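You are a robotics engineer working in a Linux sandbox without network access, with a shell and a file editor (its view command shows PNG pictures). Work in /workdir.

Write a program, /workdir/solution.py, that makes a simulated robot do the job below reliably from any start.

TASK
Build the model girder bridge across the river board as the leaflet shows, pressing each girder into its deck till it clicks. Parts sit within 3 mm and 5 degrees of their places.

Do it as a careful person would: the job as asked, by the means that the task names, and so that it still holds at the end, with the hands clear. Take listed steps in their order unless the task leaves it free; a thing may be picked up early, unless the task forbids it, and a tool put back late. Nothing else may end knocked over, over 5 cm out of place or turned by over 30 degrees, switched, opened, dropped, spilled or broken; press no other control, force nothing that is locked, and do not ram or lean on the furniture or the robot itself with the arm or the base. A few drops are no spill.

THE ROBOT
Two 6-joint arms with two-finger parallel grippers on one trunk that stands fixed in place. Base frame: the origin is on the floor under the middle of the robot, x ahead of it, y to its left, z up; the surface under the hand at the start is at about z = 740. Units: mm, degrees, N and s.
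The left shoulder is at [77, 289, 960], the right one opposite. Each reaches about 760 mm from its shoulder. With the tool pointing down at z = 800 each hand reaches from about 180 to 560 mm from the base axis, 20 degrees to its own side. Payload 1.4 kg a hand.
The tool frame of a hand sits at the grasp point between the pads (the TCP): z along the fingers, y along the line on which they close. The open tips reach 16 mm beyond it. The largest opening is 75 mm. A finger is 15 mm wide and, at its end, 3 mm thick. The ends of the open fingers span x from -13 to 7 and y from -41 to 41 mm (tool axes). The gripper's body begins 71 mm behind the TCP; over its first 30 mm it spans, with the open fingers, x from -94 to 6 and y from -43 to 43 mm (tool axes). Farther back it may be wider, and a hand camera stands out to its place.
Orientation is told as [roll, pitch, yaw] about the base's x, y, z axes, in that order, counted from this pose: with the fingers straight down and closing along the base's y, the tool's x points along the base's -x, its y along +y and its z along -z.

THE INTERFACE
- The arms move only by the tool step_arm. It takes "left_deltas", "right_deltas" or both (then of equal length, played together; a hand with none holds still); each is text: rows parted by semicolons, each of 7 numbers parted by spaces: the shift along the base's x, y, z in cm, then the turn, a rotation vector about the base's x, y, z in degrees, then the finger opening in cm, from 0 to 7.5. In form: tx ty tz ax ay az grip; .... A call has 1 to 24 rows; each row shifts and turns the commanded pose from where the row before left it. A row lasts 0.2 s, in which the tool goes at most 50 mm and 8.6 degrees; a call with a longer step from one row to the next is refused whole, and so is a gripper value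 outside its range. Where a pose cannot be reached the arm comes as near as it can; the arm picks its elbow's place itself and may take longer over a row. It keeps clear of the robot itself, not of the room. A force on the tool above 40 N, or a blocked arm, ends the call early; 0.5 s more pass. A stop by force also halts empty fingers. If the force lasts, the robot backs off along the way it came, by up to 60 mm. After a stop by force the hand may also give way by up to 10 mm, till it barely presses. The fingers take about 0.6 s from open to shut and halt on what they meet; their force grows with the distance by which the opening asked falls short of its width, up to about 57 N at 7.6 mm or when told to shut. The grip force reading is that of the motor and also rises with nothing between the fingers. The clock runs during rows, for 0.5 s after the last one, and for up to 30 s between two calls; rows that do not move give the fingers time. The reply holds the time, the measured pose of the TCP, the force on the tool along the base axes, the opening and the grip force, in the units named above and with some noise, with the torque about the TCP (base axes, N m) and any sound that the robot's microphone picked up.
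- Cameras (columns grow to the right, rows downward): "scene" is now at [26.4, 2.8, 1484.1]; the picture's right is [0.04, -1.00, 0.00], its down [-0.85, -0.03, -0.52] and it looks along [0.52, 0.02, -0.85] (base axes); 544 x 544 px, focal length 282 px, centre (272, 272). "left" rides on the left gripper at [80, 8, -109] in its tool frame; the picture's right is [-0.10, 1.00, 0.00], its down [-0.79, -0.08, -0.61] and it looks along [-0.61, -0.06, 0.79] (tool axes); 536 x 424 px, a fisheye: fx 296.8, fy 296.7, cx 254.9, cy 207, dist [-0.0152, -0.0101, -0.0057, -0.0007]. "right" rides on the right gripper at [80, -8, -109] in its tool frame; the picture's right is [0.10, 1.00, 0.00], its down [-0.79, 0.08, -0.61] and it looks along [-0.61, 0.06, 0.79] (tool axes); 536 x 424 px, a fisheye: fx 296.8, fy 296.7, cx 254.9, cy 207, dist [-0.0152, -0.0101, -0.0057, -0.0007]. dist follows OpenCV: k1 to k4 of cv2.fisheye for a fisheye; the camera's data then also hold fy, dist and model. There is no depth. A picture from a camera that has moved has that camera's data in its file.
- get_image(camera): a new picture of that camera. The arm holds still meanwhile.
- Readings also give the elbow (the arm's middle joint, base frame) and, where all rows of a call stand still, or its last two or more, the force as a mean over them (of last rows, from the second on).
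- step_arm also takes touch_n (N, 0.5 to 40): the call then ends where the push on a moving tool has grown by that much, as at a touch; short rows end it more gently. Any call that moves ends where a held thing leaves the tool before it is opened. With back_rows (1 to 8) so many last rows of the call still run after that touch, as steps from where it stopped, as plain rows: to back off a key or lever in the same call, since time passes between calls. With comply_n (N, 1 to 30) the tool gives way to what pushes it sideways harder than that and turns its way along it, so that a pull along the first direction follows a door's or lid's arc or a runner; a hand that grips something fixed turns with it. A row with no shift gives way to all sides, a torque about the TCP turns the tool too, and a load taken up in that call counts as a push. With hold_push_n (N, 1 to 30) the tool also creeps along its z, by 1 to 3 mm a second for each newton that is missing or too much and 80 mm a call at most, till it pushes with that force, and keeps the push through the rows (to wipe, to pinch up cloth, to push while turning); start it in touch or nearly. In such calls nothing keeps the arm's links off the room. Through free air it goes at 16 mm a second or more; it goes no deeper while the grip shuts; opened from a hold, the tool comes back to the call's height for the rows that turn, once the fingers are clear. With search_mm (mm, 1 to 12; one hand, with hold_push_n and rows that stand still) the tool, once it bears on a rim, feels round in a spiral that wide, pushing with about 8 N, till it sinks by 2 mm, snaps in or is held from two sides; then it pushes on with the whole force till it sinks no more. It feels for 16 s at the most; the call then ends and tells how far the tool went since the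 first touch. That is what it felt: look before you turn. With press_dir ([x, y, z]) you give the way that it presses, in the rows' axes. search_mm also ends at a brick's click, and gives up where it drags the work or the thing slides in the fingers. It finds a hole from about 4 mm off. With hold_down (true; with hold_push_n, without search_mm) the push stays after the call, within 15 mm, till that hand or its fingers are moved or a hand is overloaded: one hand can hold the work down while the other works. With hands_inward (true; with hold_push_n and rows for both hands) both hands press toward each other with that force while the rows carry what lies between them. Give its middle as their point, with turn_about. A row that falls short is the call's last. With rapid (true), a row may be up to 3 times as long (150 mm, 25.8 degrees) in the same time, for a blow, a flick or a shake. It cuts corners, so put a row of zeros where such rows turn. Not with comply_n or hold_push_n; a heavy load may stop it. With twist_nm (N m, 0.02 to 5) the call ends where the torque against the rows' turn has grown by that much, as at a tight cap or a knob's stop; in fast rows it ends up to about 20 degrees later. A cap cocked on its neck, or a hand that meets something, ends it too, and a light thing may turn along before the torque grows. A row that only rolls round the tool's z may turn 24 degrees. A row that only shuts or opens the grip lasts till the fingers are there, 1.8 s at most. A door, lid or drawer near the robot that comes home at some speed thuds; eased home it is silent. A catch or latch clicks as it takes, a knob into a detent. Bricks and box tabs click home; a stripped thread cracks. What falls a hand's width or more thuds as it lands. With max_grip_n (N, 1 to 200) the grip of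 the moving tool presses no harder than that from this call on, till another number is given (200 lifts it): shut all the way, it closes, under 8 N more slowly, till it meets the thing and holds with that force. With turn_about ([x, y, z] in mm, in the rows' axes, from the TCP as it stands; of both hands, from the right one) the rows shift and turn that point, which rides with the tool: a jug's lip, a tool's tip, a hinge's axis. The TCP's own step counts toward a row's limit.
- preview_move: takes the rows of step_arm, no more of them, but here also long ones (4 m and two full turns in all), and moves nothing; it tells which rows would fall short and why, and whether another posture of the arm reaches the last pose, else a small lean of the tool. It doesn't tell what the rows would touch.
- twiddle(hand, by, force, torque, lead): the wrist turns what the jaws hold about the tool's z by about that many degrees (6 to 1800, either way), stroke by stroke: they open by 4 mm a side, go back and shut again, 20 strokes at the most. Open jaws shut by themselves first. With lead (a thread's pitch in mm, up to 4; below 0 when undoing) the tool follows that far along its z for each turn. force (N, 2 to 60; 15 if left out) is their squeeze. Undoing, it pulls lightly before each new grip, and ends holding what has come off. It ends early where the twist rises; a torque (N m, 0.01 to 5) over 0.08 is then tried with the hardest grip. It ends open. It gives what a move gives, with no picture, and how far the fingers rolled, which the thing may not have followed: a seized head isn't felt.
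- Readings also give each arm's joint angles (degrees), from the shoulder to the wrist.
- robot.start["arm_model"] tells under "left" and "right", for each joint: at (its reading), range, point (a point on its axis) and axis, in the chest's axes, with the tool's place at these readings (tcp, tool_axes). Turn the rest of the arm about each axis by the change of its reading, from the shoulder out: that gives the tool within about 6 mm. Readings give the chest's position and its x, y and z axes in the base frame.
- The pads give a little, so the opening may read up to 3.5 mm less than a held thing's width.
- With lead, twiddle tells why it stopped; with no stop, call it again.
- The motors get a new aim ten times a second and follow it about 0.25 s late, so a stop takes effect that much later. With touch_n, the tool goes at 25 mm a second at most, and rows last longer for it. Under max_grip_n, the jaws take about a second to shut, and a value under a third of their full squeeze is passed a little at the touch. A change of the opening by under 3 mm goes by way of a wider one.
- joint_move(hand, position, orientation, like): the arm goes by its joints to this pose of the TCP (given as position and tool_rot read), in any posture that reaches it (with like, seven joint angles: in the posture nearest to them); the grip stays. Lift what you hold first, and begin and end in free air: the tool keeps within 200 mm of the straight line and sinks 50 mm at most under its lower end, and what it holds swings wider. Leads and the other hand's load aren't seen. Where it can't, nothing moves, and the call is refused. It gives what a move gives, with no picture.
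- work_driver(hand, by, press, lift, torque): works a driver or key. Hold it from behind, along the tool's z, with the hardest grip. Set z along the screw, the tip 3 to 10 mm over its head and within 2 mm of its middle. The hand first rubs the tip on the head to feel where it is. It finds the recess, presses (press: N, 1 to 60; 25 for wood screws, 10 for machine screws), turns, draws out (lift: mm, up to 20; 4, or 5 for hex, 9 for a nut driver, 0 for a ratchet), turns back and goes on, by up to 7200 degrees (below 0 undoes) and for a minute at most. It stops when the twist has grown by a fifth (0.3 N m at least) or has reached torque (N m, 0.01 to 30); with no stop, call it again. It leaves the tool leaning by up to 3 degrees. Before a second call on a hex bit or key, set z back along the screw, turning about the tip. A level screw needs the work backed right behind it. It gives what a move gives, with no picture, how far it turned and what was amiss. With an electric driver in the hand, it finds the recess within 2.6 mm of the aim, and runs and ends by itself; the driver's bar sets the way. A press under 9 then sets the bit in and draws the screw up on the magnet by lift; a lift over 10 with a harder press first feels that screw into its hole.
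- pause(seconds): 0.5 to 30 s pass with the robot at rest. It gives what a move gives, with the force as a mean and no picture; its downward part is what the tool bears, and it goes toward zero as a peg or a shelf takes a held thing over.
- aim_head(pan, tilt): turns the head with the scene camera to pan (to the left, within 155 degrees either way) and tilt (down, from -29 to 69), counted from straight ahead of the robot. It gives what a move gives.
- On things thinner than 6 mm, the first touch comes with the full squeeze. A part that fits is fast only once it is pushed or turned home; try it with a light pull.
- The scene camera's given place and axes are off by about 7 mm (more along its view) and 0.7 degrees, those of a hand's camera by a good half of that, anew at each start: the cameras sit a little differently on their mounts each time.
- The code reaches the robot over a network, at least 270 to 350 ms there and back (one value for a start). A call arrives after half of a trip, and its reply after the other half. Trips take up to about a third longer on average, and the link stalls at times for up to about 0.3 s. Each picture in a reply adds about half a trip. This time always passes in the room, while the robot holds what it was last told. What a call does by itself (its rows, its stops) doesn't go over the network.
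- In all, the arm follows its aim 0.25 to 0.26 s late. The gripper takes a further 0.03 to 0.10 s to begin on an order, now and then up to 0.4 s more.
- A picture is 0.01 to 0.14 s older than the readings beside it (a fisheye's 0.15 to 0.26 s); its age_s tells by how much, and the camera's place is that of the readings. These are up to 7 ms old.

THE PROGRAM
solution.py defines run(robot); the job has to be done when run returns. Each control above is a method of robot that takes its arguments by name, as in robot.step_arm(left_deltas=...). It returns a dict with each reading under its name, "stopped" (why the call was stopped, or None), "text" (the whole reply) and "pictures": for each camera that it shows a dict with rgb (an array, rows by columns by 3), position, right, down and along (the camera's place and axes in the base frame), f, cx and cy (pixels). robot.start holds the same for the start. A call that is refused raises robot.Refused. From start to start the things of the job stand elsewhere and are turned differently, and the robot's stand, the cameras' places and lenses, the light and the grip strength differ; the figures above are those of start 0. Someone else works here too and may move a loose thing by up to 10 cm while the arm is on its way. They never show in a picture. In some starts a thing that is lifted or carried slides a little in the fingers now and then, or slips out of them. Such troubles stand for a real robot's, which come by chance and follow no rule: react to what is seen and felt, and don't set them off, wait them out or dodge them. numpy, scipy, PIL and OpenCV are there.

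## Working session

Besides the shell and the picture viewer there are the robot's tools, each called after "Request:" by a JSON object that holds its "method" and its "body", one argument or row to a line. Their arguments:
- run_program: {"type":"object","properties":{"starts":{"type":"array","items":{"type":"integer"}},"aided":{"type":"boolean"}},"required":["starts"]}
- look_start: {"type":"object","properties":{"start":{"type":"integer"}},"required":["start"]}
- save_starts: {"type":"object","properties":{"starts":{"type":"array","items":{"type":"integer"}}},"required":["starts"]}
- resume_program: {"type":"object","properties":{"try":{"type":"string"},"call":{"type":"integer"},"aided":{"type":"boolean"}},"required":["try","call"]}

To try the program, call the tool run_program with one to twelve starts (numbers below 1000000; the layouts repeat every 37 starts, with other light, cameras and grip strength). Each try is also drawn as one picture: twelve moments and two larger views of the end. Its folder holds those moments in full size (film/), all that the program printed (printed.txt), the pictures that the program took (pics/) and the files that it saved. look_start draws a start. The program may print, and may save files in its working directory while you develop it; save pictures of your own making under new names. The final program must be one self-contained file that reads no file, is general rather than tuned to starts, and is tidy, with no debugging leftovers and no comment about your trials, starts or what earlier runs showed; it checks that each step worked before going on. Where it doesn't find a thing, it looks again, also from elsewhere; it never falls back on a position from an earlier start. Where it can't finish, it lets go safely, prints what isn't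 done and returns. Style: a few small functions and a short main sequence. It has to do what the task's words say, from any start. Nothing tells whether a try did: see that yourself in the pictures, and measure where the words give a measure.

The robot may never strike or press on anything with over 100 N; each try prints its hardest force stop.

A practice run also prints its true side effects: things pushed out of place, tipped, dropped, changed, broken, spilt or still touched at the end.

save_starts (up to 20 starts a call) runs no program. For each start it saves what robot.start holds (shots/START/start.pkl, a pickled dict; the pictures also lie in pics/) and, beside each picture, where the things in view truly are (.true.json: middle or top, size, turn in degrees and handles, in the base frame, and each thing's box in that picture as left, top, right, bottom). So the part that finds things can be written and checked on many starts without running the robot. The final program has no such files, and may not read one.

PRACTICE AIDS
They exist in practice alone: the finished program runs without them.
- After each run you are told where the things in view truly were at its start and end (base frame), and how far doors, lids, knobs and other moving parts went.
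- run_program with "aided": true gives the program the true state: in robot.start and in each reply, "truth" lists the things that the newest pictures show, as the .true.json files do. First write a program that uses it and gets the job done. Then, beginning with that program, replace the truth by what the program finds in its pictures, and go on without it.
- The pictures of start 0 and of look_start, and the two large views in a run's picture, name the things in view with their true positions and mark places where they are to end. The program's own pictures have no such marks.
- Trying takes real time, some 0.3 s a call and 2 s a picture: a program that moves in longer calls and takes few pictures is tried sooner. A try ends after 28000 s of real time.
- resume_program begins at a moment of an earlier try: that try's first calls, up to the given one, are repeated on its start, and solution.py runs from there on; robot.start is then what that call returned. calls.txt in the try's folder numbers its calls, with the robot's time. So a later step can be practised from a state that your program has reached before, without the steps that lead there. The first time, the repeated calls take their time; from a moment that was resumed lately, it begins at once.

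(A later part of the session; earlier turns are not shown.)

```bash
cd /workdir && cat src/85_boards.py src/87_mishaps.py src/90_job.py; cat dev/drop.py; cat dev/all.sh
```

```text
# ---------------------------------------------------------------- moving the boards

def drag(site, arm, board, goal):
    """Slides a board along x step by step, with a force that grows while it sticks."""
    start, way, force = arm.pose(), np.sign(goal - board.pose()[0, 3]), 1.5
    for _ in range(40):
        before, step = arm.pose(), min(way * (goal - board.pose()[0, 3]), 9 - 3 * way)
        if step < 2.5:
            return
        tool = pose((before[0, 3] - start[0, 3] + way * step, 0, 0)) @ start
        arm.go(arm.joints_for(tool) + arm.strain(before[:3, 3], force * np.array([way, 0, .25 * (way > 0)])), pace=20)
        moved = gap(before, arm.pose())[:3] * (1, 1, 0)
        force = min(force + 1.5 * (way * moved[0] < step / 2), 17)
        board.local = pose(moved) @ board.local
        board.loosen((2, 2, 0, 0, 0, .5))
        check(site, [arm], board)


def shift(site, board, *goals):
    """Slides a board to each of the goals in turn. It is held by a peg or a rail, or else pushed at its side."""
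    kind, site.part, way = board.kind, board, goals[0] - board.pose()[0, 3]
    costs = hold_costs(site, board, board.pose()[None])[:, 0] + kind.costs + kind.doubts
    costs += [effort(arm, pose((way, 0, 0)) @ board.pose() @ kind.grasps) for arm in site.arms]
    costs += 30 - clearance(load_points(raised(board.pose(), 55) @ kind.grasps, PAD[None]), board.group()[1:])
    if board is site.river:
        costs += np.where(kind.firm == (way < 0), 5 * np.abs(kind.grasps[:, 0, 1]) + 3 * kind.grasps[:, 2, 2], np.inf)
    arm, grasp = cheapest(site, board, costs)
    (pinch if kind.firm[grasp] else guide)(site, arm, board, grasp)
    for goal in goals:
        drag(site, arm, board, goal)
    let_go(arm)
    if abs(board.pose()[0, 3] - goals[-1]) > 14:
        raise Trouble(f'the {board.name} does not slide')


def river_limit(site):
    """The farthest x of the river board at which each arm still reaches the far girder of its own span."""
    girder, home = site.parts['girder'][0], site.river.home
    for x in range(556, 520, -3):
        seats = pose((x - home[0, 3], 0, 0)) @ home @ [flat(23.5, 92 * side, 78) for side in SIGNS]
        costs = (hold_costs(site, girder, seats, 25) + girder.kind.costs)[..., girder.kind.firm].min(-1)
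        if costs.diagonal().max() < 6 or x < home[0, 3] - 82:
            break
    return x


def draw_near(site, board, wish, limit):
    """Draws a far board toward the wished x, and a little back again to leave room beside it.

    It goes no farther from its place than it may stay, unless it would then lie beyond the limit.
    """
    if board.known:
        goal = min(max(board.home[0, 3] - 38, wish), limit)
        if board.pose()[0, 3] > min(goal + 12, limit + 3):
            shift(site, board, goal - 17, goal)


def put_back(site, board):
    """Slides a board back if it lies too far before the place where it was found."""
    if board.home is not None:
        board.known = spot_tray(site) if board is site.tray else relocate(site, board)
        search(site, [board])
        if board.known and board.pose()[0, 3] < board.home[0, 3] - 43:
            shift(site, board, board.home[0, 3] - 28)
# ---------------------------------------------------------------- mishaps

def relocate(site, part):
    part.attach(None, 2)
    part.known = find(site, gaze_at(site, part), part, middle_of(part), 120) or part is site.river
    if part.known and part.name not in BOARDS:
        confirm(site, part)
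    return part.known


def give_up_rack(site):
    """Without the rack, its girders have to be looked for one by one."""
    for girder in site.rack.group()[1:]:
        girder.attach(None, 2)
        girder.known = False


def lay_aside(site, arm):
    """Puts the held part down on a free spot nearby."""
    points = carry(arm.held.pose(), arm.held.points[::3])
    shifts = grid(range(-200, 1, 40), range(-160, 161, 40), [TABLE + 14 - points[:, 2].min()])
    tools = pose(shifts) @ arm.pose()
    room = np.minimum(hand_room(tools, arm.width, site.obstacles()), clearance(points + shifts[:, None], site.obstacles()))
    tool = tools[(effort(arm, tools) - room + norm(shifts, axis=1) / 100).argmin()]
    arm.swing(raised(tool, 30))
    arm.slide(raised(tool, -8))
    let_go(arm)


def recover(site):
    """Brings the hands clear after a mishap and looks for the part in work.

    If a hand still holds it, it is only lifted; after several mishaps in a row it is put down, to be taken anew.
    """
    part = site.part
    part.doubt_grasp()
    for arm in site.arms:
        if arm.opening < 75 and (part.clicked or not arm.holds()):
            let_go(arm)
    for arm in site.arms:
        if arm.held:
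            arm.relax()
            with suppress(Trouble):
                arm.slide(raised(arm.pose(), 25))
            if site.mishaps % 5:
                return
            lay_aside(site, arm)
    if site.rack in (part, part.parent) and not relocate(site, site.rack):
        give_up_rack(site)
    elif not (part.seated or part.parent is site.rack and see(site, gaze_at(site, part), part)):
        relocate(site, part)


def persist(site, action, *jobs):
    """Does an action for each job. After a mishap it recovers and tries again, with empty hands on another job first."""
    waiting = list(jobs)
    while waiting:
        try:
            if site.mishaps:
                recover(site)
                if not any(arm.held for arm in site.arms):
                    waiting.append(waiting.pop(0))
            action(site, *waiting[0])
            waiting, site.mishaps = waiting[1:], 0
        except Trouble as trouble:
            site.mishaps += 1
            if site.mishaps > 14:
                raise
            print(f'Trying again: {trouble}.')


def withdraw(site):
    """Empties both hands and takes them away from the work."""
    for arm in site.arms:
        with suppress(Trouble):
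            if arm.holds() and not arm.held.clicked:
                lay_aside(site, arm)
        with suppress(Trouble):
            if arm.held or arm.opening == 0:
                let_go(arm)
            park(arm)
# ---------------------------------------------------------------- the job

def get_bearings(site):
    """Measures where each camera sits on its hand, finds the boards, and learns each arm's errors from the river board."""
    river = site.river
    for arm in site.arms:
        site.match(View(site.robot.start['pictures'][arm.name], arm.camera), [arm.hand], .2)
        arm.camera.tint = None
    river.known = any(find(site, view, river, (550, 0), 200) for view in overviews(site))
    if not river.known:
        raise Trouble('the river board was not found')
    site.leaflet.local = pose(river.pose()[:3, 3])
    for arm in site.arms:
        for y, way, lean, turn in (40, 330, 10, 0), (150, 220, 10, -50), (150, 220, 10, 50), (90, 200, 40, 0):
            see(site, look(gaze(arm, carry(river.pose(), (0, y * arm.side, 20)), way, lean, turn)), river)
    river.home = river.pose()
    if spot_tray(site):
        site.tray.home = site.tray.pose()


def survey(site, names, x, y):
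    """Finds the loose parts of some kinds, starting where the kit keeps them beside the river board."""
    parts = [part for name in names for part in site.parts[name] if not part.known]
    for part in parts:
        part.local = site.river.home @ pose((x, y, 0))
    search(site, parts)


def find_rack(site):
    for x, girder in zip((-75, -25, 25, 75), site.parts['girder']):
        girder.attach(site.rack, (.5, 2, .3, .2, 1.5, .3), flat(x, 0, 7))
        girder.known = True
    survey(site, ['rack'], -100, -370)
    if site.rack.known:
        site.rack.home = site.rack.pose()
    else:
        give_up_rack(site)


def inspect(site):
    """Looks over the whole bridge with both hands."""
    unseen = [part for parts in site.parts.values() for part in parts if part.seated]
    for arm in site.arms:
        for y, lean in (50, 45), (140, 20):
            view = look(gaze(arm, carry(site.river.pose(), (0, y * arm.side, 90)), 260, lean))
            see(site, view, site.river)
            unseen = [part for part in unseen if not see(site, view, part)]
    if unseen:
        raise Trouble(f'the {unseen[0].name} is not seen in its place')


def build(site):
    """The steps of the leaflet: abutments and footing, pier, decks, far girders, near girders, bracings."""
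    def girders(x):
        return [('girder', deck, flat(x * np.sign(deck.local[0, 0]), 0, 2)) for deck in decks]

    river, rack = site.river, site.rack
    persist(site, draw_near, (river, 535, river_limit(site)))
    persist(site, find_rack, ())
    persist(site, survey, (['deck', 'bracing'], -200, 0), (MASONRY, -130, 370))
    persist(site, install, ('abutment', river, flat(0, -182.6, 20, 180)), ('abutment', river, flat(0, 182.6, 20)),
            ('footing', river, flat(0, 0, 20)))
    persist(site, install, ('pier', river, flat(0, 0, 40)))
    persist(site, install, *[('deck', river, flat(0, 92 * sign, 76)) for sign in SIGNS])
    decks = sorted(site.parts['deck'], key=lambda deck: -deck.pose()[:2, 3] @ (1, .05))
    persist(site, install, *girders(23.5))
    persist(site, draw_near, (rack, 475, 483))
    persist(site, install, *girders(-23.5))
    persist(site, install, *[('bracing', deck, flat(0, 0, 75)) for deck in decks])
    persist(site, put_back, [rack], [river])
    persist(site, put_back, [site.tray])


def run(robot):
    site = Site(robot)
    try:
        get_bearings(site)
        build(site)
        inspect(site)
        print('The bridge is built.')
    except (Trouble, robot.Refused) as trouble:
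        missing = [part.name for name, parts in site.parts.items() for part in parts if not (part.seated or name in BOARDS)]
        print(f'Stopped, as {trouble}. Not yet built in: {", ".join(missing) or "nothing"}.')
    finally:
        withdraw(site)
# ================= dev: forced drops
D.plan=None; D.drop=False
_rng=None
_sw2=Arm.swing
def _swd(s,*tools):
    global _rng
    if s.held and not D.site.mishaps:
        if D.plan is None:
            _rng=np.random.default_rng(int(abs(D.site.river.home[0,3])*1000)%100000)
            D.plan={'m':_rng.integers(4),'deck':_rng.integers(2),'girder':_rng.integers(4),'bracing':_rng.integers(2)}
        k='m' if s.held.name in MASONRY else s.held.name
        D.drop=D.plan[k]==0; D.plan[k]-=1
    try: return _sw2(s,*tools)
    finally: D.drop=False
Arm.swing=_swd
_go=Arm.go
def _god(s,goal,arch=(0,0,0),pace=40):
    if not D.drop: return _go(s,goal,arch,pace)
    D.drop=False; goal=feasible(goal)
    tools=[chain(*j)[-1] for j in s.way(goal,20,arch)]
    way=s.way(goal,int(21*max(stride(a,b,pace) for a,b in zip(tools,tools[1:])))+1,arch)
    k=max(1,int(len(way)*_rng.uniform(.15,1))-1); part=s.held; w=s.width
    if k>20: s.play(way[:k-20]); way=way[k-20:]; k=20
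    rows=s.rows
    def cut(tools):
        (key,text),=rows(tools).items(); R=text.split(';'); n=max(len(R)-3,0)
        return {key:';'.join(R[:n]+[' '.join(r.split()[:6]+['%.1f'%min(7.5,w/10+2.5)]) for r in R[n:]])}
    s.rows=cut
    try: s.play(way[:k+2])
    except Trouble: pass
    del s.rows
    s.opening=min(75,w+25); s.play([s.rest]*3); s.opening=0; s.play([s.rest]*4); s.rest=s.joints
    print('   FORCED',D.calls,part.name,'at',middle_of(part),'row',k,len(way),'w',s.width)
    raise Trouble('forced drop')
Arm.go=_god
def recover(site):
    D.troubles+=1
    print('   TRUTH',[(t['centre'],t['yaw'],t['tilt']) for t in D.truth if t['name']==NAMES[site.part.name]])
    if site.mishaps>6 or D.troubles>20 or D.calls>1800: raise Abort('too many troubles')
    _recover(site)
    print('   TRUTH',[(t['centre'],t['yaw'],t['tilt']) for t in D.truth if t['name']==NAMES[site.part.name]])
#!/bin/bash
cd /workdir/dev; export OMP_NUM_THREADS=1 OPENBLAS_NUM_THREADS=1
L=${@:-$(seq 0 36)}; i=0; A=; B=
for n in $L; do if [ $((i%2)) = 0 ]; then A="$A $n"; else B="$B $n"; fi; i=$((i+1)); done
python dry.py $A > dry_a.txt 2>&1 & python dry.py $B > dry_b.txt 2>&1; wait
cat dry_a.txt dry_b.txt | uniq > dry.txt; cat dry.txt
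```

```bash
cd /workdir && cat src/65_seeing.py; cat dev/dry.py
```

```text
# ---------------------------------------------------------------- looking and finding

SIGHT = np.array([-.36, 0, .93])


def look(arm):
    """A view of a hand's camera. It is taken again if the hand had not yet come to rest."""
    for _ in range(3):
        picture = arm.robot.get_image(camera=arm.name)['pictures'][arm.name]
        if norm(gap(camera_pose(picture), arm.foot @ chain(*arm.joints)[-1] @ arm.bracket)[:3]) < 3.5:
            break
        arm.world.read(arm.robot.pause(seconds=.5))
    arm.camera.loosen((.03, .03, .03, .01, .01, .01))
    return View(picture, arm.camera, arm.hand.solids[:12])


def effort(arm, tools, back=50):
    """The cost of hand poses that can also be left upward and backward. It grows toward the joints' limits."""
    margin = np.min([arm.margin(each) for each in (tools, raised(tools, 30), backed(tools, back))], 0)
    return np.where(margin > 0, 8 * np.exp(-np.abs(margin) / 7), np.inf)


def parked(arm):
    return norm(arm.pose()[:3, 3] - (270, 440 * arm.side, 975)) < 30


def park(arm):
    if not parked(arm):
        arm.swing(flat(270, 440 * arm.side, 975, 35 * arm.side) @ pose(turn=DOWN))


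def make_way(arm):
    if not arm.other.held:
        park(arm.other)


def overviews(site):
    """Views of the head's camera in several directions, with the arms out of the way."""
    for arm in site.arms:
        park(arm)
    for pan, tilt in (0, 55), (15, 50), (-15, 60):
        site.robot.aim_head(pan=pan, tilt=tilt)
        picture = site.robot.get_image(camera='scene')['pictures']['scene']
        site.head.parent.local = camera_pose(picture)
        yield View(picture, site.head)


def obscurity(arm, tools, part):
    """From 0 to 2 for each hand pose: how edge-on its camera sees a part, plus how much of it the other arm hides."""
    points = carry(part.pose(), part.points[::len(part.points) // 24])
    sights = (tools @ arm.bracket)[:, None, :3, 3] - points
    lines = points[:, None] + sights[:, :, None] * np.linspace(.1, .8, 12)[:, None]
    hidden = clearance(lines, [arm.other.hand, *arm.other.links]) < 0
    return 1 - np.abs(unit(sights) @ part.pose()[:3, 0]).mean(1) + hidden.mean(1)


def gaze(arm, point, way, lean=0, turn=0, held=None):
    """Turns a hand's camera on a point from some way off, with about the wished lean and turn. A mishap varies them."""
    make_way(arm)
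    lean, turn = (lean, turn) + RANDOM.uniform(-1, 1, 2) * (25, 60) * bool(arm.world.mishaps)
    heading = np.degrees(np.arctan2(*(point - arm.foot[:3, 3])[1::-1]))
    leans, turns, ways = grid(range(-30, 60, 10), range(-90, 91, 15), way * np.array([1, 1.2, 1.5])).T
    tools = pose(point, spin('yz', np.c_[-leans, heading + turns]) @ DOWN) @ pose(-arm.bracket[:3, 3] - np.outer(ways, SIGHT))
    cost = effort(arm, tools) + np.abs(leans - lean) / 10 + np.abs(turns - turn) / 20 + 10 * ways / way
    cost += 30 - hand_room(tools, 75, arm.obstacles()) + np.maximum(860 - tools[:, 2, 3], 0)
    if held:
        cost += 15 * obscurity(arm, tools, held)
    if cost.min() == np.inf:
        raise Trouble('a place is out of sight')
    arm.opening = 75
    arm.swing(*tools[np.argsort(cost)[:min((cost < np.inf).sum(), 12):3]])
    return arm


def relief(bodies):
    """How high the bodies stand: a map with cells of 2 mm that begins at y = -900."""
    heights = np.full((500, 900), TABLE + 2, np.float32)
    pieces = [carry(body.pose(), solid.corners) for body in bodies for solid in body.solids]
    for corners in sorted(pieces, key=lambda corners: corners[:, 2].max()):
        cv2.fillConvexPoly(heights, cv2.convexHull(np.int32(corners[:, 1::-1] / 2 + (450, 0))), corners[:, 2].max())
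    return heights


def fallen(places, points, heights):
    """Lets a part with these points sink from each place onto a relief, and tip over till it lies low."""
    spots = load_points(places, points).astype(np.float32)
    lifts = heights[tuple(np.clip(spots[..., :2] / 2 + (0, 450), 0, (499, 899)).astype(int).T)].T - spots[..., 2]
    middles = spots.mean(1)
    levers, slopes = (spots - middles[:, None])[..., :2], np.zeros((len(places), 2, 1), np.float32)
    for step in np.geomspace(.15, .01, 14):
        slopes[..., 0] += step * unit(levers[np.arange(len(places)), (lifts - (levers @ slopes)[..., 0]).argmax(1)])
    tilts = spin('yx', np.degrees(np.arctan(slopes[..., 0])) * (-1, 1))
    return pose(middles + np.outer((lifts - (levers @ slopes)[..., 0]).max(1), (0, 0, 1)), tilts) @ pose(-middles) @ places


def guesses(site, view, part, middle, radius, rests, ground=None):
    """The likeliest places of a part near a point, by the colours that its faces would cover.

    It lies in one of the rests, or has fallen that way up onto a relief.
    """
    shapes = [(inv(part.pose()) @ body.pose(), body.solids) for body in part.group()]
    faces = [(carry(local, points), normals @ local[:3, :3].T, paint)
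             for local, solids in shapes for points, normals, paint in [face_points(solids, 400 // len(shapes))]]
    points, normals, paint = map(np.concatenate, zip(*faces))
    odds = view.odds([body for body in site.bodies() if body not in part.group() + [site.river]])

    def places(tries):
        level = pose(np.c_[tries[:, :2], np.zeros(len(tries))], spin('z', tries[:, 2:3])) @ rests[tries[:, 3].astype(int)]
        return level if ground is None else fallen(level, points, ground)

    def best(tries, count, blur):
        evidence = np.log(.1 + cv2.GaussianBlur(odds, (0, 0), blur))
        seen = (inv(view.place) @ places(tries)).astype(np.float32)
        spots = points.astype(np.float32) @ seen[:, :3, :3].mT + seen[:, None, :3, 3]
        facing = -(normals.astype(np.float32) @ seen[:, :3, :3].mT * spots).sum(-1) / norm(spots, axis=-1) ** 3
        score = (np.maximum(facing, 0) * evidence[(*view.index(view.pixels(spots)), paint)]).sum(1)
        tries, kept = tries[np.argsort(-score)], []
        while len(tries) and len(kept) < count:
            kept.append(tries[0])
            tries = tries[(np.abs(tries - tries[0]) > (15, 15, 25, .5)).any(1)]
        return np.array(kept)

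    offsets = np.linspace(-radius, radius, int(radius / 8) + 2)
    tries = grid(middle[0] + offsets, middle[1] + offsets, range(-80, 360 // len(part.kind.turns) - 80, 20), range(len(rests)))
    for count, spread in (40, 6), (20, 3), (12, 1.5):
        tries = best(tries, count, spread / 2)
        tries = np.vstack([tries] + [tries + RANDOM.normal(size=tries.shape) * (spread, spread, spread, 0) for _ in range(40)])
    return places(best(tries, 6, .7))


def has_room(site, part):
    """Whether a part, where it is thought to be, is clear of the things that are known."""
    others, points = site.obstacles(*part.group()), carry(part.pose(), part.points)
    shared = [(distance(carry(inv(other.pose()), points), other.solids) < 2).mean() for other in others if other.name == part.name]
    return max(shared, default=0) < .4 and clearance(points, others) > -8


def choose(site, view, part, options, least):
    """Fits a part to a view from each of the options (place, spread, trust) and keeps the best fit, if there is one."""
    before, best, state, holder = site.state(), 0, site.state(), part.holder()
    for place, spread, trust in options:
        if place is None:
            part.loosen(spread)
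        else:
            part.attach(holder, spread, place)
        merit = site.match(view, part.group(), least)
        merit -= (1 - trust) * (merit + 20)
        if merit > best and (place is None or holder or has_room(site, part)):
            best, state = merit, site.state()
        site.restore(before)
    site.restore(state)
    return bool(best > 0)


def stays(part):
    """The options that a part is where it was, or has slid a little on its support or between the pads."""
    normal = np.abs(part.local[1 if part.holder() else 2, :3])
    spread = np.r_[1.1 - normal, .1 + normal]
    return [(None, .1 * spread, 1), (None, 2 * spread, .9)] + [(None, 7 * spread, .8)] * (not part.seated)


def slips(site, view, part):
    """The options that a held part has slid far and turned, unless it still fits where it was."""
    state, spread = site.state(), stays(part)[-1][1]
    still = not part.holder() or site.match(view, [part], .3) > 0
    site.restore(state)
    changes = [] if still else grid((-13, 0, 13), [0], (-2, 11), (-14, 0, 14))
    return [(pose(PAD + change[:3], spin('y', change[3])) @ pose(-PAD) @ part.local, .6 * spread, .75) for change in changes]


def see(site, view, part):
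    """Brings the place of a part up to date. Tells whether it is about where it was thought to be."""
    least = .3 if part.parent or part.name in BOARDS else .35
    return choose(site, view, part, stays(part) + slips(site, view, part), least)


def find(site, view, part, middle, radius):
    """Looks for a part all over a region of a view. Tells whether it was found."""
    board = part.name in BOARDS
    by_water = not board and norm(site.river.pose()[:2, 3] - middle[:2]) < 240
    heights = (part.kind.level, TABLE + 20) if by_water or part.name == 'girder' else (part.kind.level,)
    spread = (4, 4, .5, .1, .1, 2) if board else [4] * 6
    options = stays(part) * part.known + [(part.pose(), spread, .8)] * (not part.known)
    for rests, trust in ([np.eye(4)], .8), (part.kind.tumbles, .7):
        rests = np.array([raised(rest, height) for rest in rests for height in heights])
        options += [(place, spread, trust) for place in guesses(site, view, part, middle, radius, rests)] if len(rests) else []
    if site.mishaps and not board:
        ground = relief([body for body in site.obstacles(part) if body.known])
        options += [(place, spread, .7) for side in part.kind.sides
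                    for place in guesses(site, view, part, middle, radius, side[None], ground)[:4]]
    return choose(site, view, part, options, .44)


def spot_tray(site):
    """Looks for the tray of the decks, before the river board. As parts may cover it, only its edges count."""
    options = [(pose(site.river.pose()[:3, 3] - (way, 0, 0)), (15, 15, .5, .1, .1, 3), 1) for way in (170, 200, 230)]
    return any(choose(site, view, site.tray, options, .4) for view in overviews(site))


def middle_of(part):
    return carry(part.pose(), part.points.mean(0))


def gaze_at(site, part):
    middle = middle_of(part)
    view = look(gaze(site.arm_at(middle[1]), middle, 150 + np.ptp(part.points[:, 1]) / 2, 15))
    see(site, view, site.river)
    return view


def confirm(site, part):
    """Looks at a find from near, till two views agree on its place. Otherwise it counts as not found."""
    for _ in range(3):
        before, view, part.known = middle_of(part), gaze_at(site, part), False
        part.known = find(site, view, part, before, 90)
        if not part.known or norm(middle_of(part) - before) < 12:
            return
    part.known = False


def search(site, parts):
    """Looks for the unknown ones among the parts, ever farther from where they should be."""
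    missing = [part for part in parts if not part.known]
    spots = grid(range(260, 660, 95), range(-540, 620, 105))
    spots = missing and spots[np.argsort(norm(spots - middle_of(missing[0])[:2], axis=1))[:24]].tolist()
    for spot in spots:
        view = look(gaze(site.arm_at(spot[1]), np.r_[spot, TABLE + 10], 320))
        see(site, view, site.river)
        for part in missing:
            part.known = find(site, view, part, np.array(spot), 170)
        for part in [part for part in missing if part.known]:
            confirm(site, part)
        missing = [part for part in missing if not part.known]
        if not missing:
            return
"""Kinematic dry run of the whole program on a layout: perfect arm, perfect sight."""
from tp import *
import core,os
class Bot:
    class Refused(Exception): pass
    def __init__(s,n):
        s.start=pickle.load(open(f'/workdir/shots/{n}/start.pkl','rb')); s.calls=0; s.nrows=0
        s.P={a:pose(s.start[a+'_position'],spin('xyz',s.start[a+'_tool_rot'])@DOWN) for a in('left','right')}; s.w={'left':75,'right':75}
    def reply(s):
        r={'text':'','stopped':None}
        for a,P in s.P.items():
            r[a+'_position']=P[:3,3]; r[a+'_tool_rot']=Rotation.from_matrix(P[:3,:3]@DOWN).as_euler('xyz',degrees=True); r[a+'_grip_width']=s.w[a]; r[a+'_ft_force']=[0,0,0]
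        return r
    def preview_move(s,**k): return {'text':''}
    def aim_head(s,**k): pass
    def step_arm(s,**k):
        a='left' if 'left_deltas' in k else 'right'; s.calls+=1
        rows=np.array([r.split() for r in k[a+'_deltas'].split(';')],float); assert len(rows)<=24
        for r in rows:
            assert norm(r[:3])<=5 and norm(r[3:6])<=8.6,r
            s.P[a]=pose(s.P[a][:3,3]+10*r[:3],Rotation.from_rotvec(r[3:6],degrees=True).as_matrix()@s.P[a][:3,:3]); s.nrows+=1
        s.w[a]=10*r[6] or s.shut[a]
        return s.reply()
    shut={}
def say(*a): OUT.append(' '.join(str(x) for x in a))
def dry(n,dx=0):
    global OUT; OUT=[]; t0=time.process_time()
    bot=Bot(n); site=Site(bot); th=truth(n); true={}
    for name,parts in site.parts.items():
        for p,t in zip(parts,[t for t in th if t['name']==NAMES[name]]):
            true[p]=flat(*t['centre'][:2],max(t['foot_top_z'][0],740),(t['yaw']+180)%180-90)
            if name=='abutment': true[p]=flat(*t['centre'][:2],max(t['foot_top_z'][0],740),t['yaw']-90)
            if t['tilt']>60: true[p]=flat(*t['centre'][:2],760,t['yaw']-90)@pose(turn=spin('x',90-180*(int(os.environ.get('SEED',0))%2)))@pose((0,0,-33))
    rng=np.random.default_rng(n+1000*int(os.environ.get('SEED',0)))
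    if os.environ.get('SEED'):
        for arm in site.arms: arm.local=arm.local+np.r_[rng.normal(size=6)*(1.5,1.5,1.5,2,2,2),np.zeros(12)]; arm.parent.correct(rng.normal(size=6)*(4,4,4,.8,.8,.8))
    db=[t for t in th if t['name']=='deck board']; edge=[db[0]['centre'][0]+80 if db else true[site.parts['bracing'][0]][0,3]+123]
    river=site.river; river.local=true[river]; river.known=True; river.home=river.pose(); site.leaflet.local=pose(river.pose()[:3,3])
    tray=site.tray; tray.home=flat(edge[0]-80,db[0]['centre'][1] if db else river.home[1,3],740)
    def spot_tray(site):
        for arm in site.arms: park(arm)
        tray.attach(None,0,flat(edge[0]-80,tray.home[1,3],740)); return True
    def relocate(site,part):
        part.attach(None,2,true.pop(('drop',part),None)); gaze_at(site,part); return True
    core.spot_tray=spot_tray; core.relocate=relocate
    core.look=lambda arm:None; core.see=lambda *a:True
    def find(site,view,part,middle,radius):
        if part.known: return True
        if part in true: part.attach(None,0,true[part]); return True
    core.find=find
    def search(site,parts):
        for p in parts:
            if not p.known:
                if p not in true: say('unseen',p.name); true[p]=flat(river.home[0,3]-100,river.home[1,3]+560,740)
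                p.known=find(site,None,p,0,0); gaze_at(site,p)
    core.search=search
    def cheapest(site,part,costs):
        arm,g=_cheapest(site,part,costs); bot.shut[arm.name]=part.kind.widths[g]; say(part.name[:3],arm.name[0].upper()+'%.0f'%costs.min())
        if arm.other.held:
            r=hand_room(np.array([backed(part.pose()@part.kind.grasps[g],w) for w in (0,25,50)]),part.kind.openings[g],[arm.other.hand,*arm.other.links]).min()
            say('(h%.0f)'%r if r<14 else '(h)')
        return arm,g
    core.cheapest=cheapest
    def drag(site,arm,board,goal):
        d=goal-board.pose()[0,3]; tool=pose((d,0,0))@arm.pose(); m=arm.margin(tool); arm.slide(tool); board.local=pose((d,0,0))@board.local; say('drag%+.0f'%d+('(margin %.0f!)'%m if m<2 else ''))
        if board is river and goal-75<edge[0]:
            for p in site.parts['deck']+site.parts['bracing']:
                if p in true: true[p]=pose((goal-75-edge[0],0,0))@true[p]
            edge[0]=goal-75
        if board is river:
            for p in site.parts['deck']:
                if p in true: true[p]=pose((min(0,goal-75-carry(true[p],p.points)[:,0].max()),0,0))@true[p]
    core.drag=drag
    def settle(s,attempt):
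        s.hover(s.depth+1.5); s.arm.move(s.tool(0)); s.part.clicked=s.part.name=='girder'
        m=gap(s.arm.pose(),s.tool(0))
        if norm(m)>1: say('SEATMISS',m)
        return True
    Landing.settle=settle
    def swing(s,*tools):
        P0=s.held and s.held.pose()
        _swing(s,*tools)
        if s.held and s.held.name in os.environ.get('KINDS',s.held.name) and rng.random()<float(os.environ.get('DROP',0)) and not site.mishaps:
            p=s.held; u=min(rng.uniform(.1,1.3),1); P1=p.pose(); xy=(1-u)*P0[:2,3]+u*P1[:2,3]+rng.normal(size=2)*15; k=p.kind
            side=k.sides[0 if rng.random()<.4 and p.name!='girder' else rng.integers(len(k.sides))]
            yaw=yaw_of(P1 if u>.5 else P0)+rng.normal()*15+90*(p.name in MASONRY)*rng.integers(2)
            pts=np.vstack([face_points(k.solids,400)[0],p.points[::3]]); ground=relief([b for b in site.obstacles(p) if b.known])
            for _ in range(30):
                P=fallen((flat(*xy,0,yaw)@side@pose(-pts.mean(0)))[None],pts,ground)[0]; tilt=np.degrees(np.arccos(np.abs(P[2,:3]).max()))
                if tilt<22 and clearance(carry(P,pts),site.obstacles(p))>-2: break
                xy=xy+rng.normal(size=2)*12
            say('\n   DROP',p.name,carry(P,pts.mean(0)).round(),'up',P[2,:3].round(1),'yaw%.0f'%yaw)
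            true['drop',p]=P; bot.w[s.name]=s.width=0; raise Trouble('slip')
        m=gap(s.pose(),tools[0])
        if norm(m)>2: say('MISS',m)
    Arm.swing=swing
    def passes(s,way):
        l=s.lack(way)
        if l>10:
            tools=s.parent.pose()@np.array([chain(*j+s.local[:6])[-1] for j in way]); load=carry(s.held.local,s.held.points[::3]) if s.held else np.zeros((1,3))
            R=np.array([[hand_room(tools,max(s.width,s.opening),[b]),clearance(load_points(tools,load),[b])] for b in s.obstacles()]); k=np.unravel_index(R.argmin(),R.shape)
            say('[LACK%.0f'%l,s.name[0],sys._getframe(3).f_code.co_name,s.obstacles()[k[0]].name,'HL'[k[1]],'room%.0f'%R.min(),'@%d/%d]'%(k[2],len(way)))
        return True
    Arm.passes=passes
    if os.environ.get('WHY'):
        def brief(k,c):
            out=[]
            for p in np.unique(carry_pads(k).round(0),axis=0):
                for flip in (0,1):
                    m=(norm(carry_pads(k)-p,axis=1)<1)&(c<np.inf)&(FL(k)==flip)
                    if m.any(): out.append('%s%s:'%(p.astype(int),'+-'[flip])+','.join('%.0f(%.0f)'%(LEAN(k)[g],c[g]) for g in np.flatnonzero(m)))
            return ''.join('\n          '+o for o in out)
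        def carry_pads(k): return (k.grasps@np.r_[PAD,1])[:,:3]
        def FL(k): return (k.grasps[:,:3,1]@(1,.7,.3)<0).astype(int)
        def LEAN(k): return np.degrees(np.arctan2(k.grasps[:,2,0],-k.grasps[:,2,2]))
        def install(site,name,base,seat):
            def ch(site,part,costs):
                if costs.min()>float(os.environ['WHY']): raise Trouble('x')
                return cheapest(site,part,costs)
            core.cheapest=ch
            try: _install(site,name,base,seat)
            except Trouble:
                ps=[p for p in site.parts[name] if p.known and not p.seated]; k=ps[0].kind
                seats=np.array([base.pose()@seat@flat(0,0,0,t) for t in k.turns]); c=hold_costs(site,ps[0],seats)+np.where(k.firm,0,np.inf)
                say('\n  >>',name,'seat',seats[0][:3,3],yaw_of(seats[0]).round())
                for a in (0,1):
                    say('\n     seat arm',a,brief(k,c[a,0]))
                    for p in ps: say('\n     pick arm',a,p.pose()[:3,3],yaw_of(p.pose()).round(),brief(k,hold_costs(site,p,p.pose()[None])[a,0]))
                print(n,*OUT); os._exit(0)
        core.install=install
    core.print=lambda t:say('!!',t[14:])
    try:
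        for arm in site.arms: park(arm)
        build(site); inspect(site)
    except Trouble as e: say('\n   FAILED',e)
    print(n,'x%.0f'%river.home[0,3],*OUT,'| rows',bot.nrows,'cpu %.0f'%(time.process_time()-t0),flush=True)
_install=core.install; _cheapest=core.cheapest; _swing=Arm.swing
for n in sys.argv[1:]: dry(int(n))
```

```bash
cd /workdir && cat dev/sub.py && cat dev/hooks.py && grep -n 'STOP\|FORCED\|Trying\|LOST\|Stopped\|TRUTH\|take ' runs/030_start43/log.txt | cut -c1-170
```

```text
def sub(f,a,b):
    f='/workdir/src/'+f; s=open(f).read(); assert s.count(a)==1,(f,a,s.count(a)); open(f,'w').write(s.replace(a,b))
def between(f,a,b,new):
    f='/workdir/src/'+f; s=open(f).read(); i=s.index(a); j=s.index(b,i) if b else len(s); open(f,'w').write(s[:i]+new+s[j:])
# ================= dev hooks
import pickle as _pk, time as _time, os as _os
np.set_printoptions(precision=2,suppress=True,linewidth=200,formatter={'float':lambda v:('%.1f'%v).replace('-0.0','0').replace('.0','')})
class D: steps=[]; truth={}; calls=0; n=0; views=[]; t=0; view=None; cheat=False; site=None; t0=_time.process_time(); log=[]; draw=True
NAMES={'river board':'river board','rack':'girder board','tray':'deck board','abutment':'stone abutment','footing':'pointed pier footing','pier':'stone pier','deck':'bridge deck','girder':'lattice girder','bracing':'top bracing'}
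_logf=open('log.txt','w'); _print=print
def print(*a,**k): _print(*a,**k,file=_logf,flush=True)
class Spy:
    def __init__(s,robot): s.r=robot; s.start=robot.start; s.Refused=robot.Refused
    def __getattr__(s,name):
        def call(**k):
            r=getattr(s.r,name)(**k); D.calls+=1; D.t=r.get('t',D.t)
            if r.get('truth'): D.truth=r['truth']
            if r.get('stopped'): print('   STOP',D.calls,r['stopped'])
            extra=[l for l in r['text'].split('\n') if not l.startswith(('t:','left_','right_','chest','head','taken','left joints','right joints','stops so far','every row','stopped in'))]
            if name=='step_arm': D.steps.append((D.calls,k,{a:b for a,b in r.items() if a not in('pictures','text','truth')}))
            if extra: print('   TEXT',D.calls,extra)
            return r
        return call
def true_poses(name):
    out=[]
    for t in D.truth:
        if t['name']==NAMES[name]:
            out.append(flat(*t['centre'][:2],t['foot_top_z'][0],t['yaw']+90))
    return out
def overlay(view):
    site=D.site; im=cv2.resize(np.clip(view.lens['rgb']*min(2.,200/np.percentile(view.lens['rgb'],95)),0,255).astype('u1'),None,fx=2,fy=2,interpolation=cv2.INTER_CUBIC)
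    for pts,col in getattr(view,'marks',[]):
        for u,v in pts:
            cv2.circle(im,(int((u*2+.5)*8),int((v*2+.5)*8)),7,col,-1,cv2.LINE_AA,3)
    cv2.putText(im,'%d %s'%(view.no,getattr(view,'said','')),(5,im.shape[0]-8),0,.6,(255,255,0),2)
    cv2.imwrite('o%03d.jpg'%view.no,im[...,::-1],[1,85])
_vinit=View.__init__
def _init(s,picture,camera,covers=()):
    _vinit(s,picture,camera,covers); s.no=D.calls; s.marks=[]; s.said=''
    if not D.calls: s.no=900+D.n; D.n+=1
    s.rec=dict(no=s.no,picture=picture,place=s.place,local=camera.local,tint=camera.tint,truth=D.truth,fits=[],arm=getattr(camera.parent,'name',None),joints=getattr(camera.parent,'joints',None),width=getattr(camera.parent,'width',None))
    D.views.append(s.rec)
View.__init__=_init
_match=World.match
def _m(s,view,bodies,least=.4):
    q=_match(s,view,bodies,least); D.log.append('%.2f/%d'%(s.support.mean(),q)); return q
World.match=_m
def terr(part):
    P=part.pose(); best=None
    for t in D.truth:
        if t['name']==NAMES[part.name]:
            c=carry(P,np.mean([np.min([s.low for s in part.solids],0),np.max([s.high for s in part.solids],0)],0)); d=c-t['centre']
            if best is None or norm(d)<norm(best[:3]): best=np.r_[d,(yaw_of(P)-t['yaw'])%180-90].round(1)
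    return best
_choose=choose
def choose(site,view,b,options,least):
    D.log=[]; before=inv(view.camera.pose())@b.pose(); C=view.camera.pose()
    ok=_choose(site,view,b,options,least); view.place=view.camera.pose(); after=inv(view.place)@b.pose()
    print('  #%d %s %s %s d%s err%s'%(view.no,b.name,'ok' if ok else 'NO',' '.join(D.log),gap(C@before,C@after).round(1),terr(b) if ok else ''))
    bodies=b.group(); view.rec['place']=view.place; view.rec['fits'].append((b.name,ok,[(x.name,x.pose()) for x in bodies])); view.rec['bodies']=[(x.name,x.pose()) for x in dict.fromkeys(site.bodies()+[b]*ok)]
    if D.draw:
        for x in bodies if ok or b.known else []: view.marks.append((view.project(view.outline(x,list(dict.fromkeys(site.bodies()+bodies)))[0]),(0,255,0) if ok else (255,0,255)))
        view.said+=' %s%s'%(b.name[:5],'' if ok else '?'); overlay(view)
    return ok
_move=Arm.move
def _mv(s,tool,*a,**k):
    c=D.calls; r=_move(s,tool,*a,**k); print('  move',s.name,D.calls,'calls',D.calls-c,'miss',gap(s.pose(),tool).round(1),'F',s.force,'q3 %.0f'%s.joints[2]); return r
Arm.move=_mv
_swing=Arm.swing
def _sw(s,tool,*a,**k):
    r=_swing(s,tool,*a,**k); print('  swing',s.name,D.calls,'at',tool[:3,3],'miss',gap(s.pose(),tool),'q',s.joints.round(0)); return r
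Arm.swing=_sw
_sinit=Site.__init__
def _si(s,robot): _sinit(s,robot); D.site=s
Site.__init__=_si
_run=run
def run(robot):
    robot=Spy(robot); _pk.dump(robot.start,open('start.pkl','wb'))
    try: (globals().get('trial') or _run)(robot)
    except Exception as e:
        import traceback; print(traceback.format_exc()); _print('ENDED',repr(e)[:150])
    finally:
        for v in D.views: v['picture']=dict(v['picture'],rgb=cv2.imencode('.jpg',v['picture']['rgb'],[1,96])[1])
        _pk.dump(D.views,open('views.pkl','wb')); _pk.dump(D.steps,open('steps.pkl','wb')); _print('calls',D.calls,'t',D.t,'cpu %.0f'%(_time.process_time()-D.t0))
        if D.site:
            for a in D.site.arms: print(a.name,gap(a.foot,a.parent.pose()),a.local,gap(a.bracket,a.camera.local))

_install=install
def install(site,name,base,seat):
    print('== install',name,seat[:3,3],'call',D.calls,'t',D.t,'cpu %.0f'%(_time.process_time()-D.t0)); return _install(site,name,base,seat)

class Abort(Exception): pass
_recover=recover; D.troubles=0
def recover(site):
    D.troubles+=1
    print('   TRUTH',[(t['centre'],t['yaw'],t['tilt']) for t in D.truth if t['name']==NAMES[site.part.name]])
    if D.troubles>7 or D.calls>1400: raise Abort('too many troubles')
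    _recover(site)
    print('   TRUTH',[(t['centre'],t['yaw'],t['tilt']) for t in D.truth if t['name']==NAMES[site.part.name]])
_search=search; D.lost=0
def search(site,parts):
    _search(site,parts)
    if not all(p.known for p in parts):
        D.lost+=1; print('   LOST',[p.name for p in parts if not p.known])
        if D.lost>1: raise Abort('not found')

_cheapest=cheapest
def cheapest(site,part,costs):
    arm,g=_cheapest(site,part,costs); G=part.kind.grasps[g]
    print('  take',part.name,arm.name,g,costs.min().round(1),carry(G,PAD),*(part.pose()@G)[:3,:3].T[[0,2]]); return arm,g
_miss=Landing.miss
def _ms(s,eyes):
    m=_miss(s,eyes); print('   miss',D.calls,m,s.arm.force); return m
Landing.miss=_ms
_settle=Landing.settle
def _st(s,n):
    r=_settle(s,n); print('   settle',n,r,s.aim); return r
Landing.settle=_st
_drag=drag
def drag(site,arm,board,goal):
    c=D.calls; _drag(site,arm,board,goal); print('   dragged',board.name,'goal %.0f'%goal,board.pose()[:3,3],'yaw %.1f'%yaw_of(board.pose()),'calls',D.calls-c,arm.rest-arm.joints,arm.force,arm.pose()[:3,3])
_withdraw=withdraw
def withdraw(site):
    import sys
    if sys.exc_info()[0] is None: _withdraw(site)
    _print('troubles',D.troubles,'seated',sum(p.seated for ps in site.parts.values() for p in ps))
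23:  take river board left 14 7.5 [-22 0 32.5] [-0.9 0 -0.3] [0.3 0 -0.9]
112:  take abutment left 171 10.7 [22 0 42] [-0.6 -0.1 -0.8] [0.7 0.2 -0.6]
121:   FORCED 163 abutment at [566.9 209.3 889.8] row 15 30 w 0.0
122:Trying again: forced drop.
123:   TRUTH [([507.0, 456.0, 779.0], 88.0, 0), ([635.0, 275.0, 785.0], -106.0, 20)]
130:   TRUTH [([507.0, 456.0, 779.0], 88.0, 0), ([635.0, 275.0, 785.0], -106.0, 20)]
132:  take abutment left 102 0.0 [0 0 42] [-0.9 0 -0.5] [0.5 0 -0.9]
158:  take footing left 98 4.5 [0 0 15] [-0.9 0.1 -0.4] [0.3 -0.1 -0.9]
184:  take abutment left 171 11.2 [22 0 42] [-0.8 0.2 -0.5] [0.5 -0.2 -0.9]
210:  take pier left 105 0.7 [0 0 25] [-0.1 -0.9 -0.3] [0 0.3 -0.9]
236:  take deck right 20 5.1 [0 -55 12.5] [0 -0.9 -0.5] [0 0.5 -0.9]
266:  take deck left 143 1.7 [0 15 12.5] [0 0.9 0.3] [0 0.3 -0.9]
277:   FORCED 342 deck at [478.5 153.9 876.5] row 20 36 w 0.0
278:Trying again: forced drop.
279:   TRUTH [([538.0, -13.0, 823.0], -89.0, 0), ([475.0, 163.0, 767.0], 34.0, 0)]
287:   TRUTH [([538.0, -13.0, 823.0], -89.0, 0), ([475.0, 163.0, 767.0], 34.0, 0)]
289:  take deck left 28 5.4 [0 -55 12.5] [-0.8 -0.5 0.2] [-0.1 -0.1 -1]
318:  take girder right 210 19.4 [0 47 67] [-0.2 0.7 -0.6] [0.2 -0.6 -0.8]
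331:   FORCED 412 girder at [383.4 -2.8 892.3] row 20 22 w 0.2
332:Trying again: forced drop.
333:   TRUTH [([453.0, -330.0, 787.0], -71.0, 0), ([355.0, 16.0, 763.0], 89.0, 77), ([548.0, -298.0, 787.0], -71.0, 0), ([596.0, -282.0, 787.0], -71.0, 0)]
341:   TRUTH [([453.0, -330.0, 787.0], -71.0, 0), ([355.0, 16.0, 763.0], 89.0, 77), ([548.0, -298.0, 787.0], -71.0, 0), ([596.0, -282.0, 787.0], -71.0, 0)]
343:  take girder right 228 3.8 [0 47 67] [0.2 -0.5 0.9] [0.3 -0.8 -0.5]
376:  take girder right 258 13.1 [0 -26 67.5] [-0.1 -1 -0.2] [-0.2 0.2 -1]
382:Trying again: the right hand bears on something.
383:   TRUTH [([562.0, -13.0, 859.0], 91.0, 0), ([355.0, 16.0, 762.0], 89.0, 77), ([548.0, -298.0, 787.0], -71.0, 0), ([596.0, -282.0, 787.0], -71.0, 0)]
391:   TRUTH [([562.0, -13.0, 859.0], 91.0, 0), ([360.0, 15.0, 762.0], 89.0, 78), ([548.0, -298.0, 787.0], -71.0, 0), ([596.0, -282.0, 787.0], -71.0, 0)]
393:  take girder right 210 24.3 [0 47 67] [-0.2 0.7 -0.6] [0.2 -0.6 -0.8]
408:  take girder left 109 5.4 [0 0 67] [0 0.5 -0.9] [0 -0.9 -0.5]
441:  take rack right 45 1.2 [-25 0 20] [-0.3 0.9 -0.2] [0.1 -0.2 -1]
461:  take girder right 352 19.9 [0 62 47] [-0.3 0.9 -0.3] [0.1 -0.3 -0.9]
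475:  take girder left 62 3.0 [0 -24 67] [0 0.5 -0.9] [0 -0.9 -0.5]
509:  take girder right 274 36.7 [0 26 67.5] [-0.1 -0.9 -0.5] [-0.2 0.5 -0.8]
523:Trying again: the right hand bears on something.
524:   TRUTH [([579.0, -12.0, 857.0], 91.0, 25), ([532.0, 20.0, 847.0], -49.0, 76), ([561.0, 171.0, 859.0], 92.0, 1), ([514.0, 170.0, 860.0], 92.0, 1)]
525:   TRUTH [([585.0, -12.0, 856.0], 91.0, 36), ([533.0, 15.0, 850.0], -42.0, 86), ([559.0, 171.0, 859.0], 91.0, 0), ([512.0, 170.0, 859.0], 91.0, 0)]
529:Trying again: a place is out of sight.
530:   TRUTH [([638.0, -11.0, 755.0], 100.0, 107), ([605.0, 25.0, 1077.0], 104.0, 116), ([559.0, 171.0, 859.0], 91.0, 0), ([512.0, 170.0, 859.0], 91.0, 0)]
531:   TRUTH [([638.0, -11.0, 755.0], 100.0, 107), ([602.0, 24.0, 1117.0], 105.0, 114), ([559.0, 171.0, 859.0], 91.0, 0), ([512.0, 170.0, 859.0], 91.0, 0)]
534:Trying again: a place is out of sight.
535:   TRUTH [([638.0, -11.0, 755.0], 100.0, 107), ([601.0, 24.0, 1104.0], 105.0, 114), ([559.0, 171.0, 859.0], 91.0, 0), ([512.0, 170.0, 859.0], 91.0, 0)]
536:   TRUTH [([638.0, -11.0, 755.0], 100.0, 107), ([602.0, 24.0, 1122.0], 105.0, 114), ([559.0, 171.0, 859.0], 91.0, 0), ([512.0, 170.0, 859.0], 91.0, 0)]
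539:Trying again: a place is out of sight.
540:   TRUTH [([638.0, -11.0, 755.0], 100.0, 107), ([597.0, 23.0, 1099.0], 105.0, 114), ([559.0, 171.0, 859.0], 91.0, 0), ([512.0, 170.0, 859.0], 91.0, 0)]
541:   TRUTH [([638.0, -11.0, 755.0], 100.0, 107), ([602.0, 24.0, 1121.0], 105.0, 115), ([559.0, 171.0, 859.0], 91.0, 0), ([512.0, 170.0, 859.0], 91.0, 0)]
544:Trying again: a place is out of sight.
545:   TRUTH [([638.0, -11.0, 755.0], 100.0, 107), ([597.0, 21.0, 1103.0], 105.0, 113), ([559.0, 171.0, 859.0], 91.0, 0), ([512.0, 170.0, 859.0], 91.0, 0)]
546:   STOP 683 stopped in row 16 (right hand): the force on the tool passed its limit at 46 N (the readings are from after the stop); the commanded pose is now the measu
548:Trying again: the right arm was stopped in row 16 (right hand): the force on the tool passed its limit at 46 N (the readings are from after the stop); the commanded p
549:   TRUTH [([638.0, -11.0, 755.0], 100.0, 107), ([681.0, -64.0, 907.0], 90.0, 158), ([559.0, 170.0, 859.0], 91.0, 0), ([512.0, 169.0, 859.0], 91.0, 0)]
550:   TRUTH [([638.0, -11.0, 755.0], 100.0, 107), ([691.0, -59.0, 890.0], 90.0, 166), ([559.0, 170.0, 859.0], 91.0, 0), ([512.0, 169.0, 859.0], 91.0, 0)]
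553:Trying again: a place is out of sight.
554:   TRUTH [([638.0, -11.0, 755.0], 100.0, 107), ([604.0, 27.0, 1082.0], 105.0, 117), ([559.0, 170.0, 859.0], 91.0, 0), ([512.0, 169.0, 859.0], 91.0, 0)]
```

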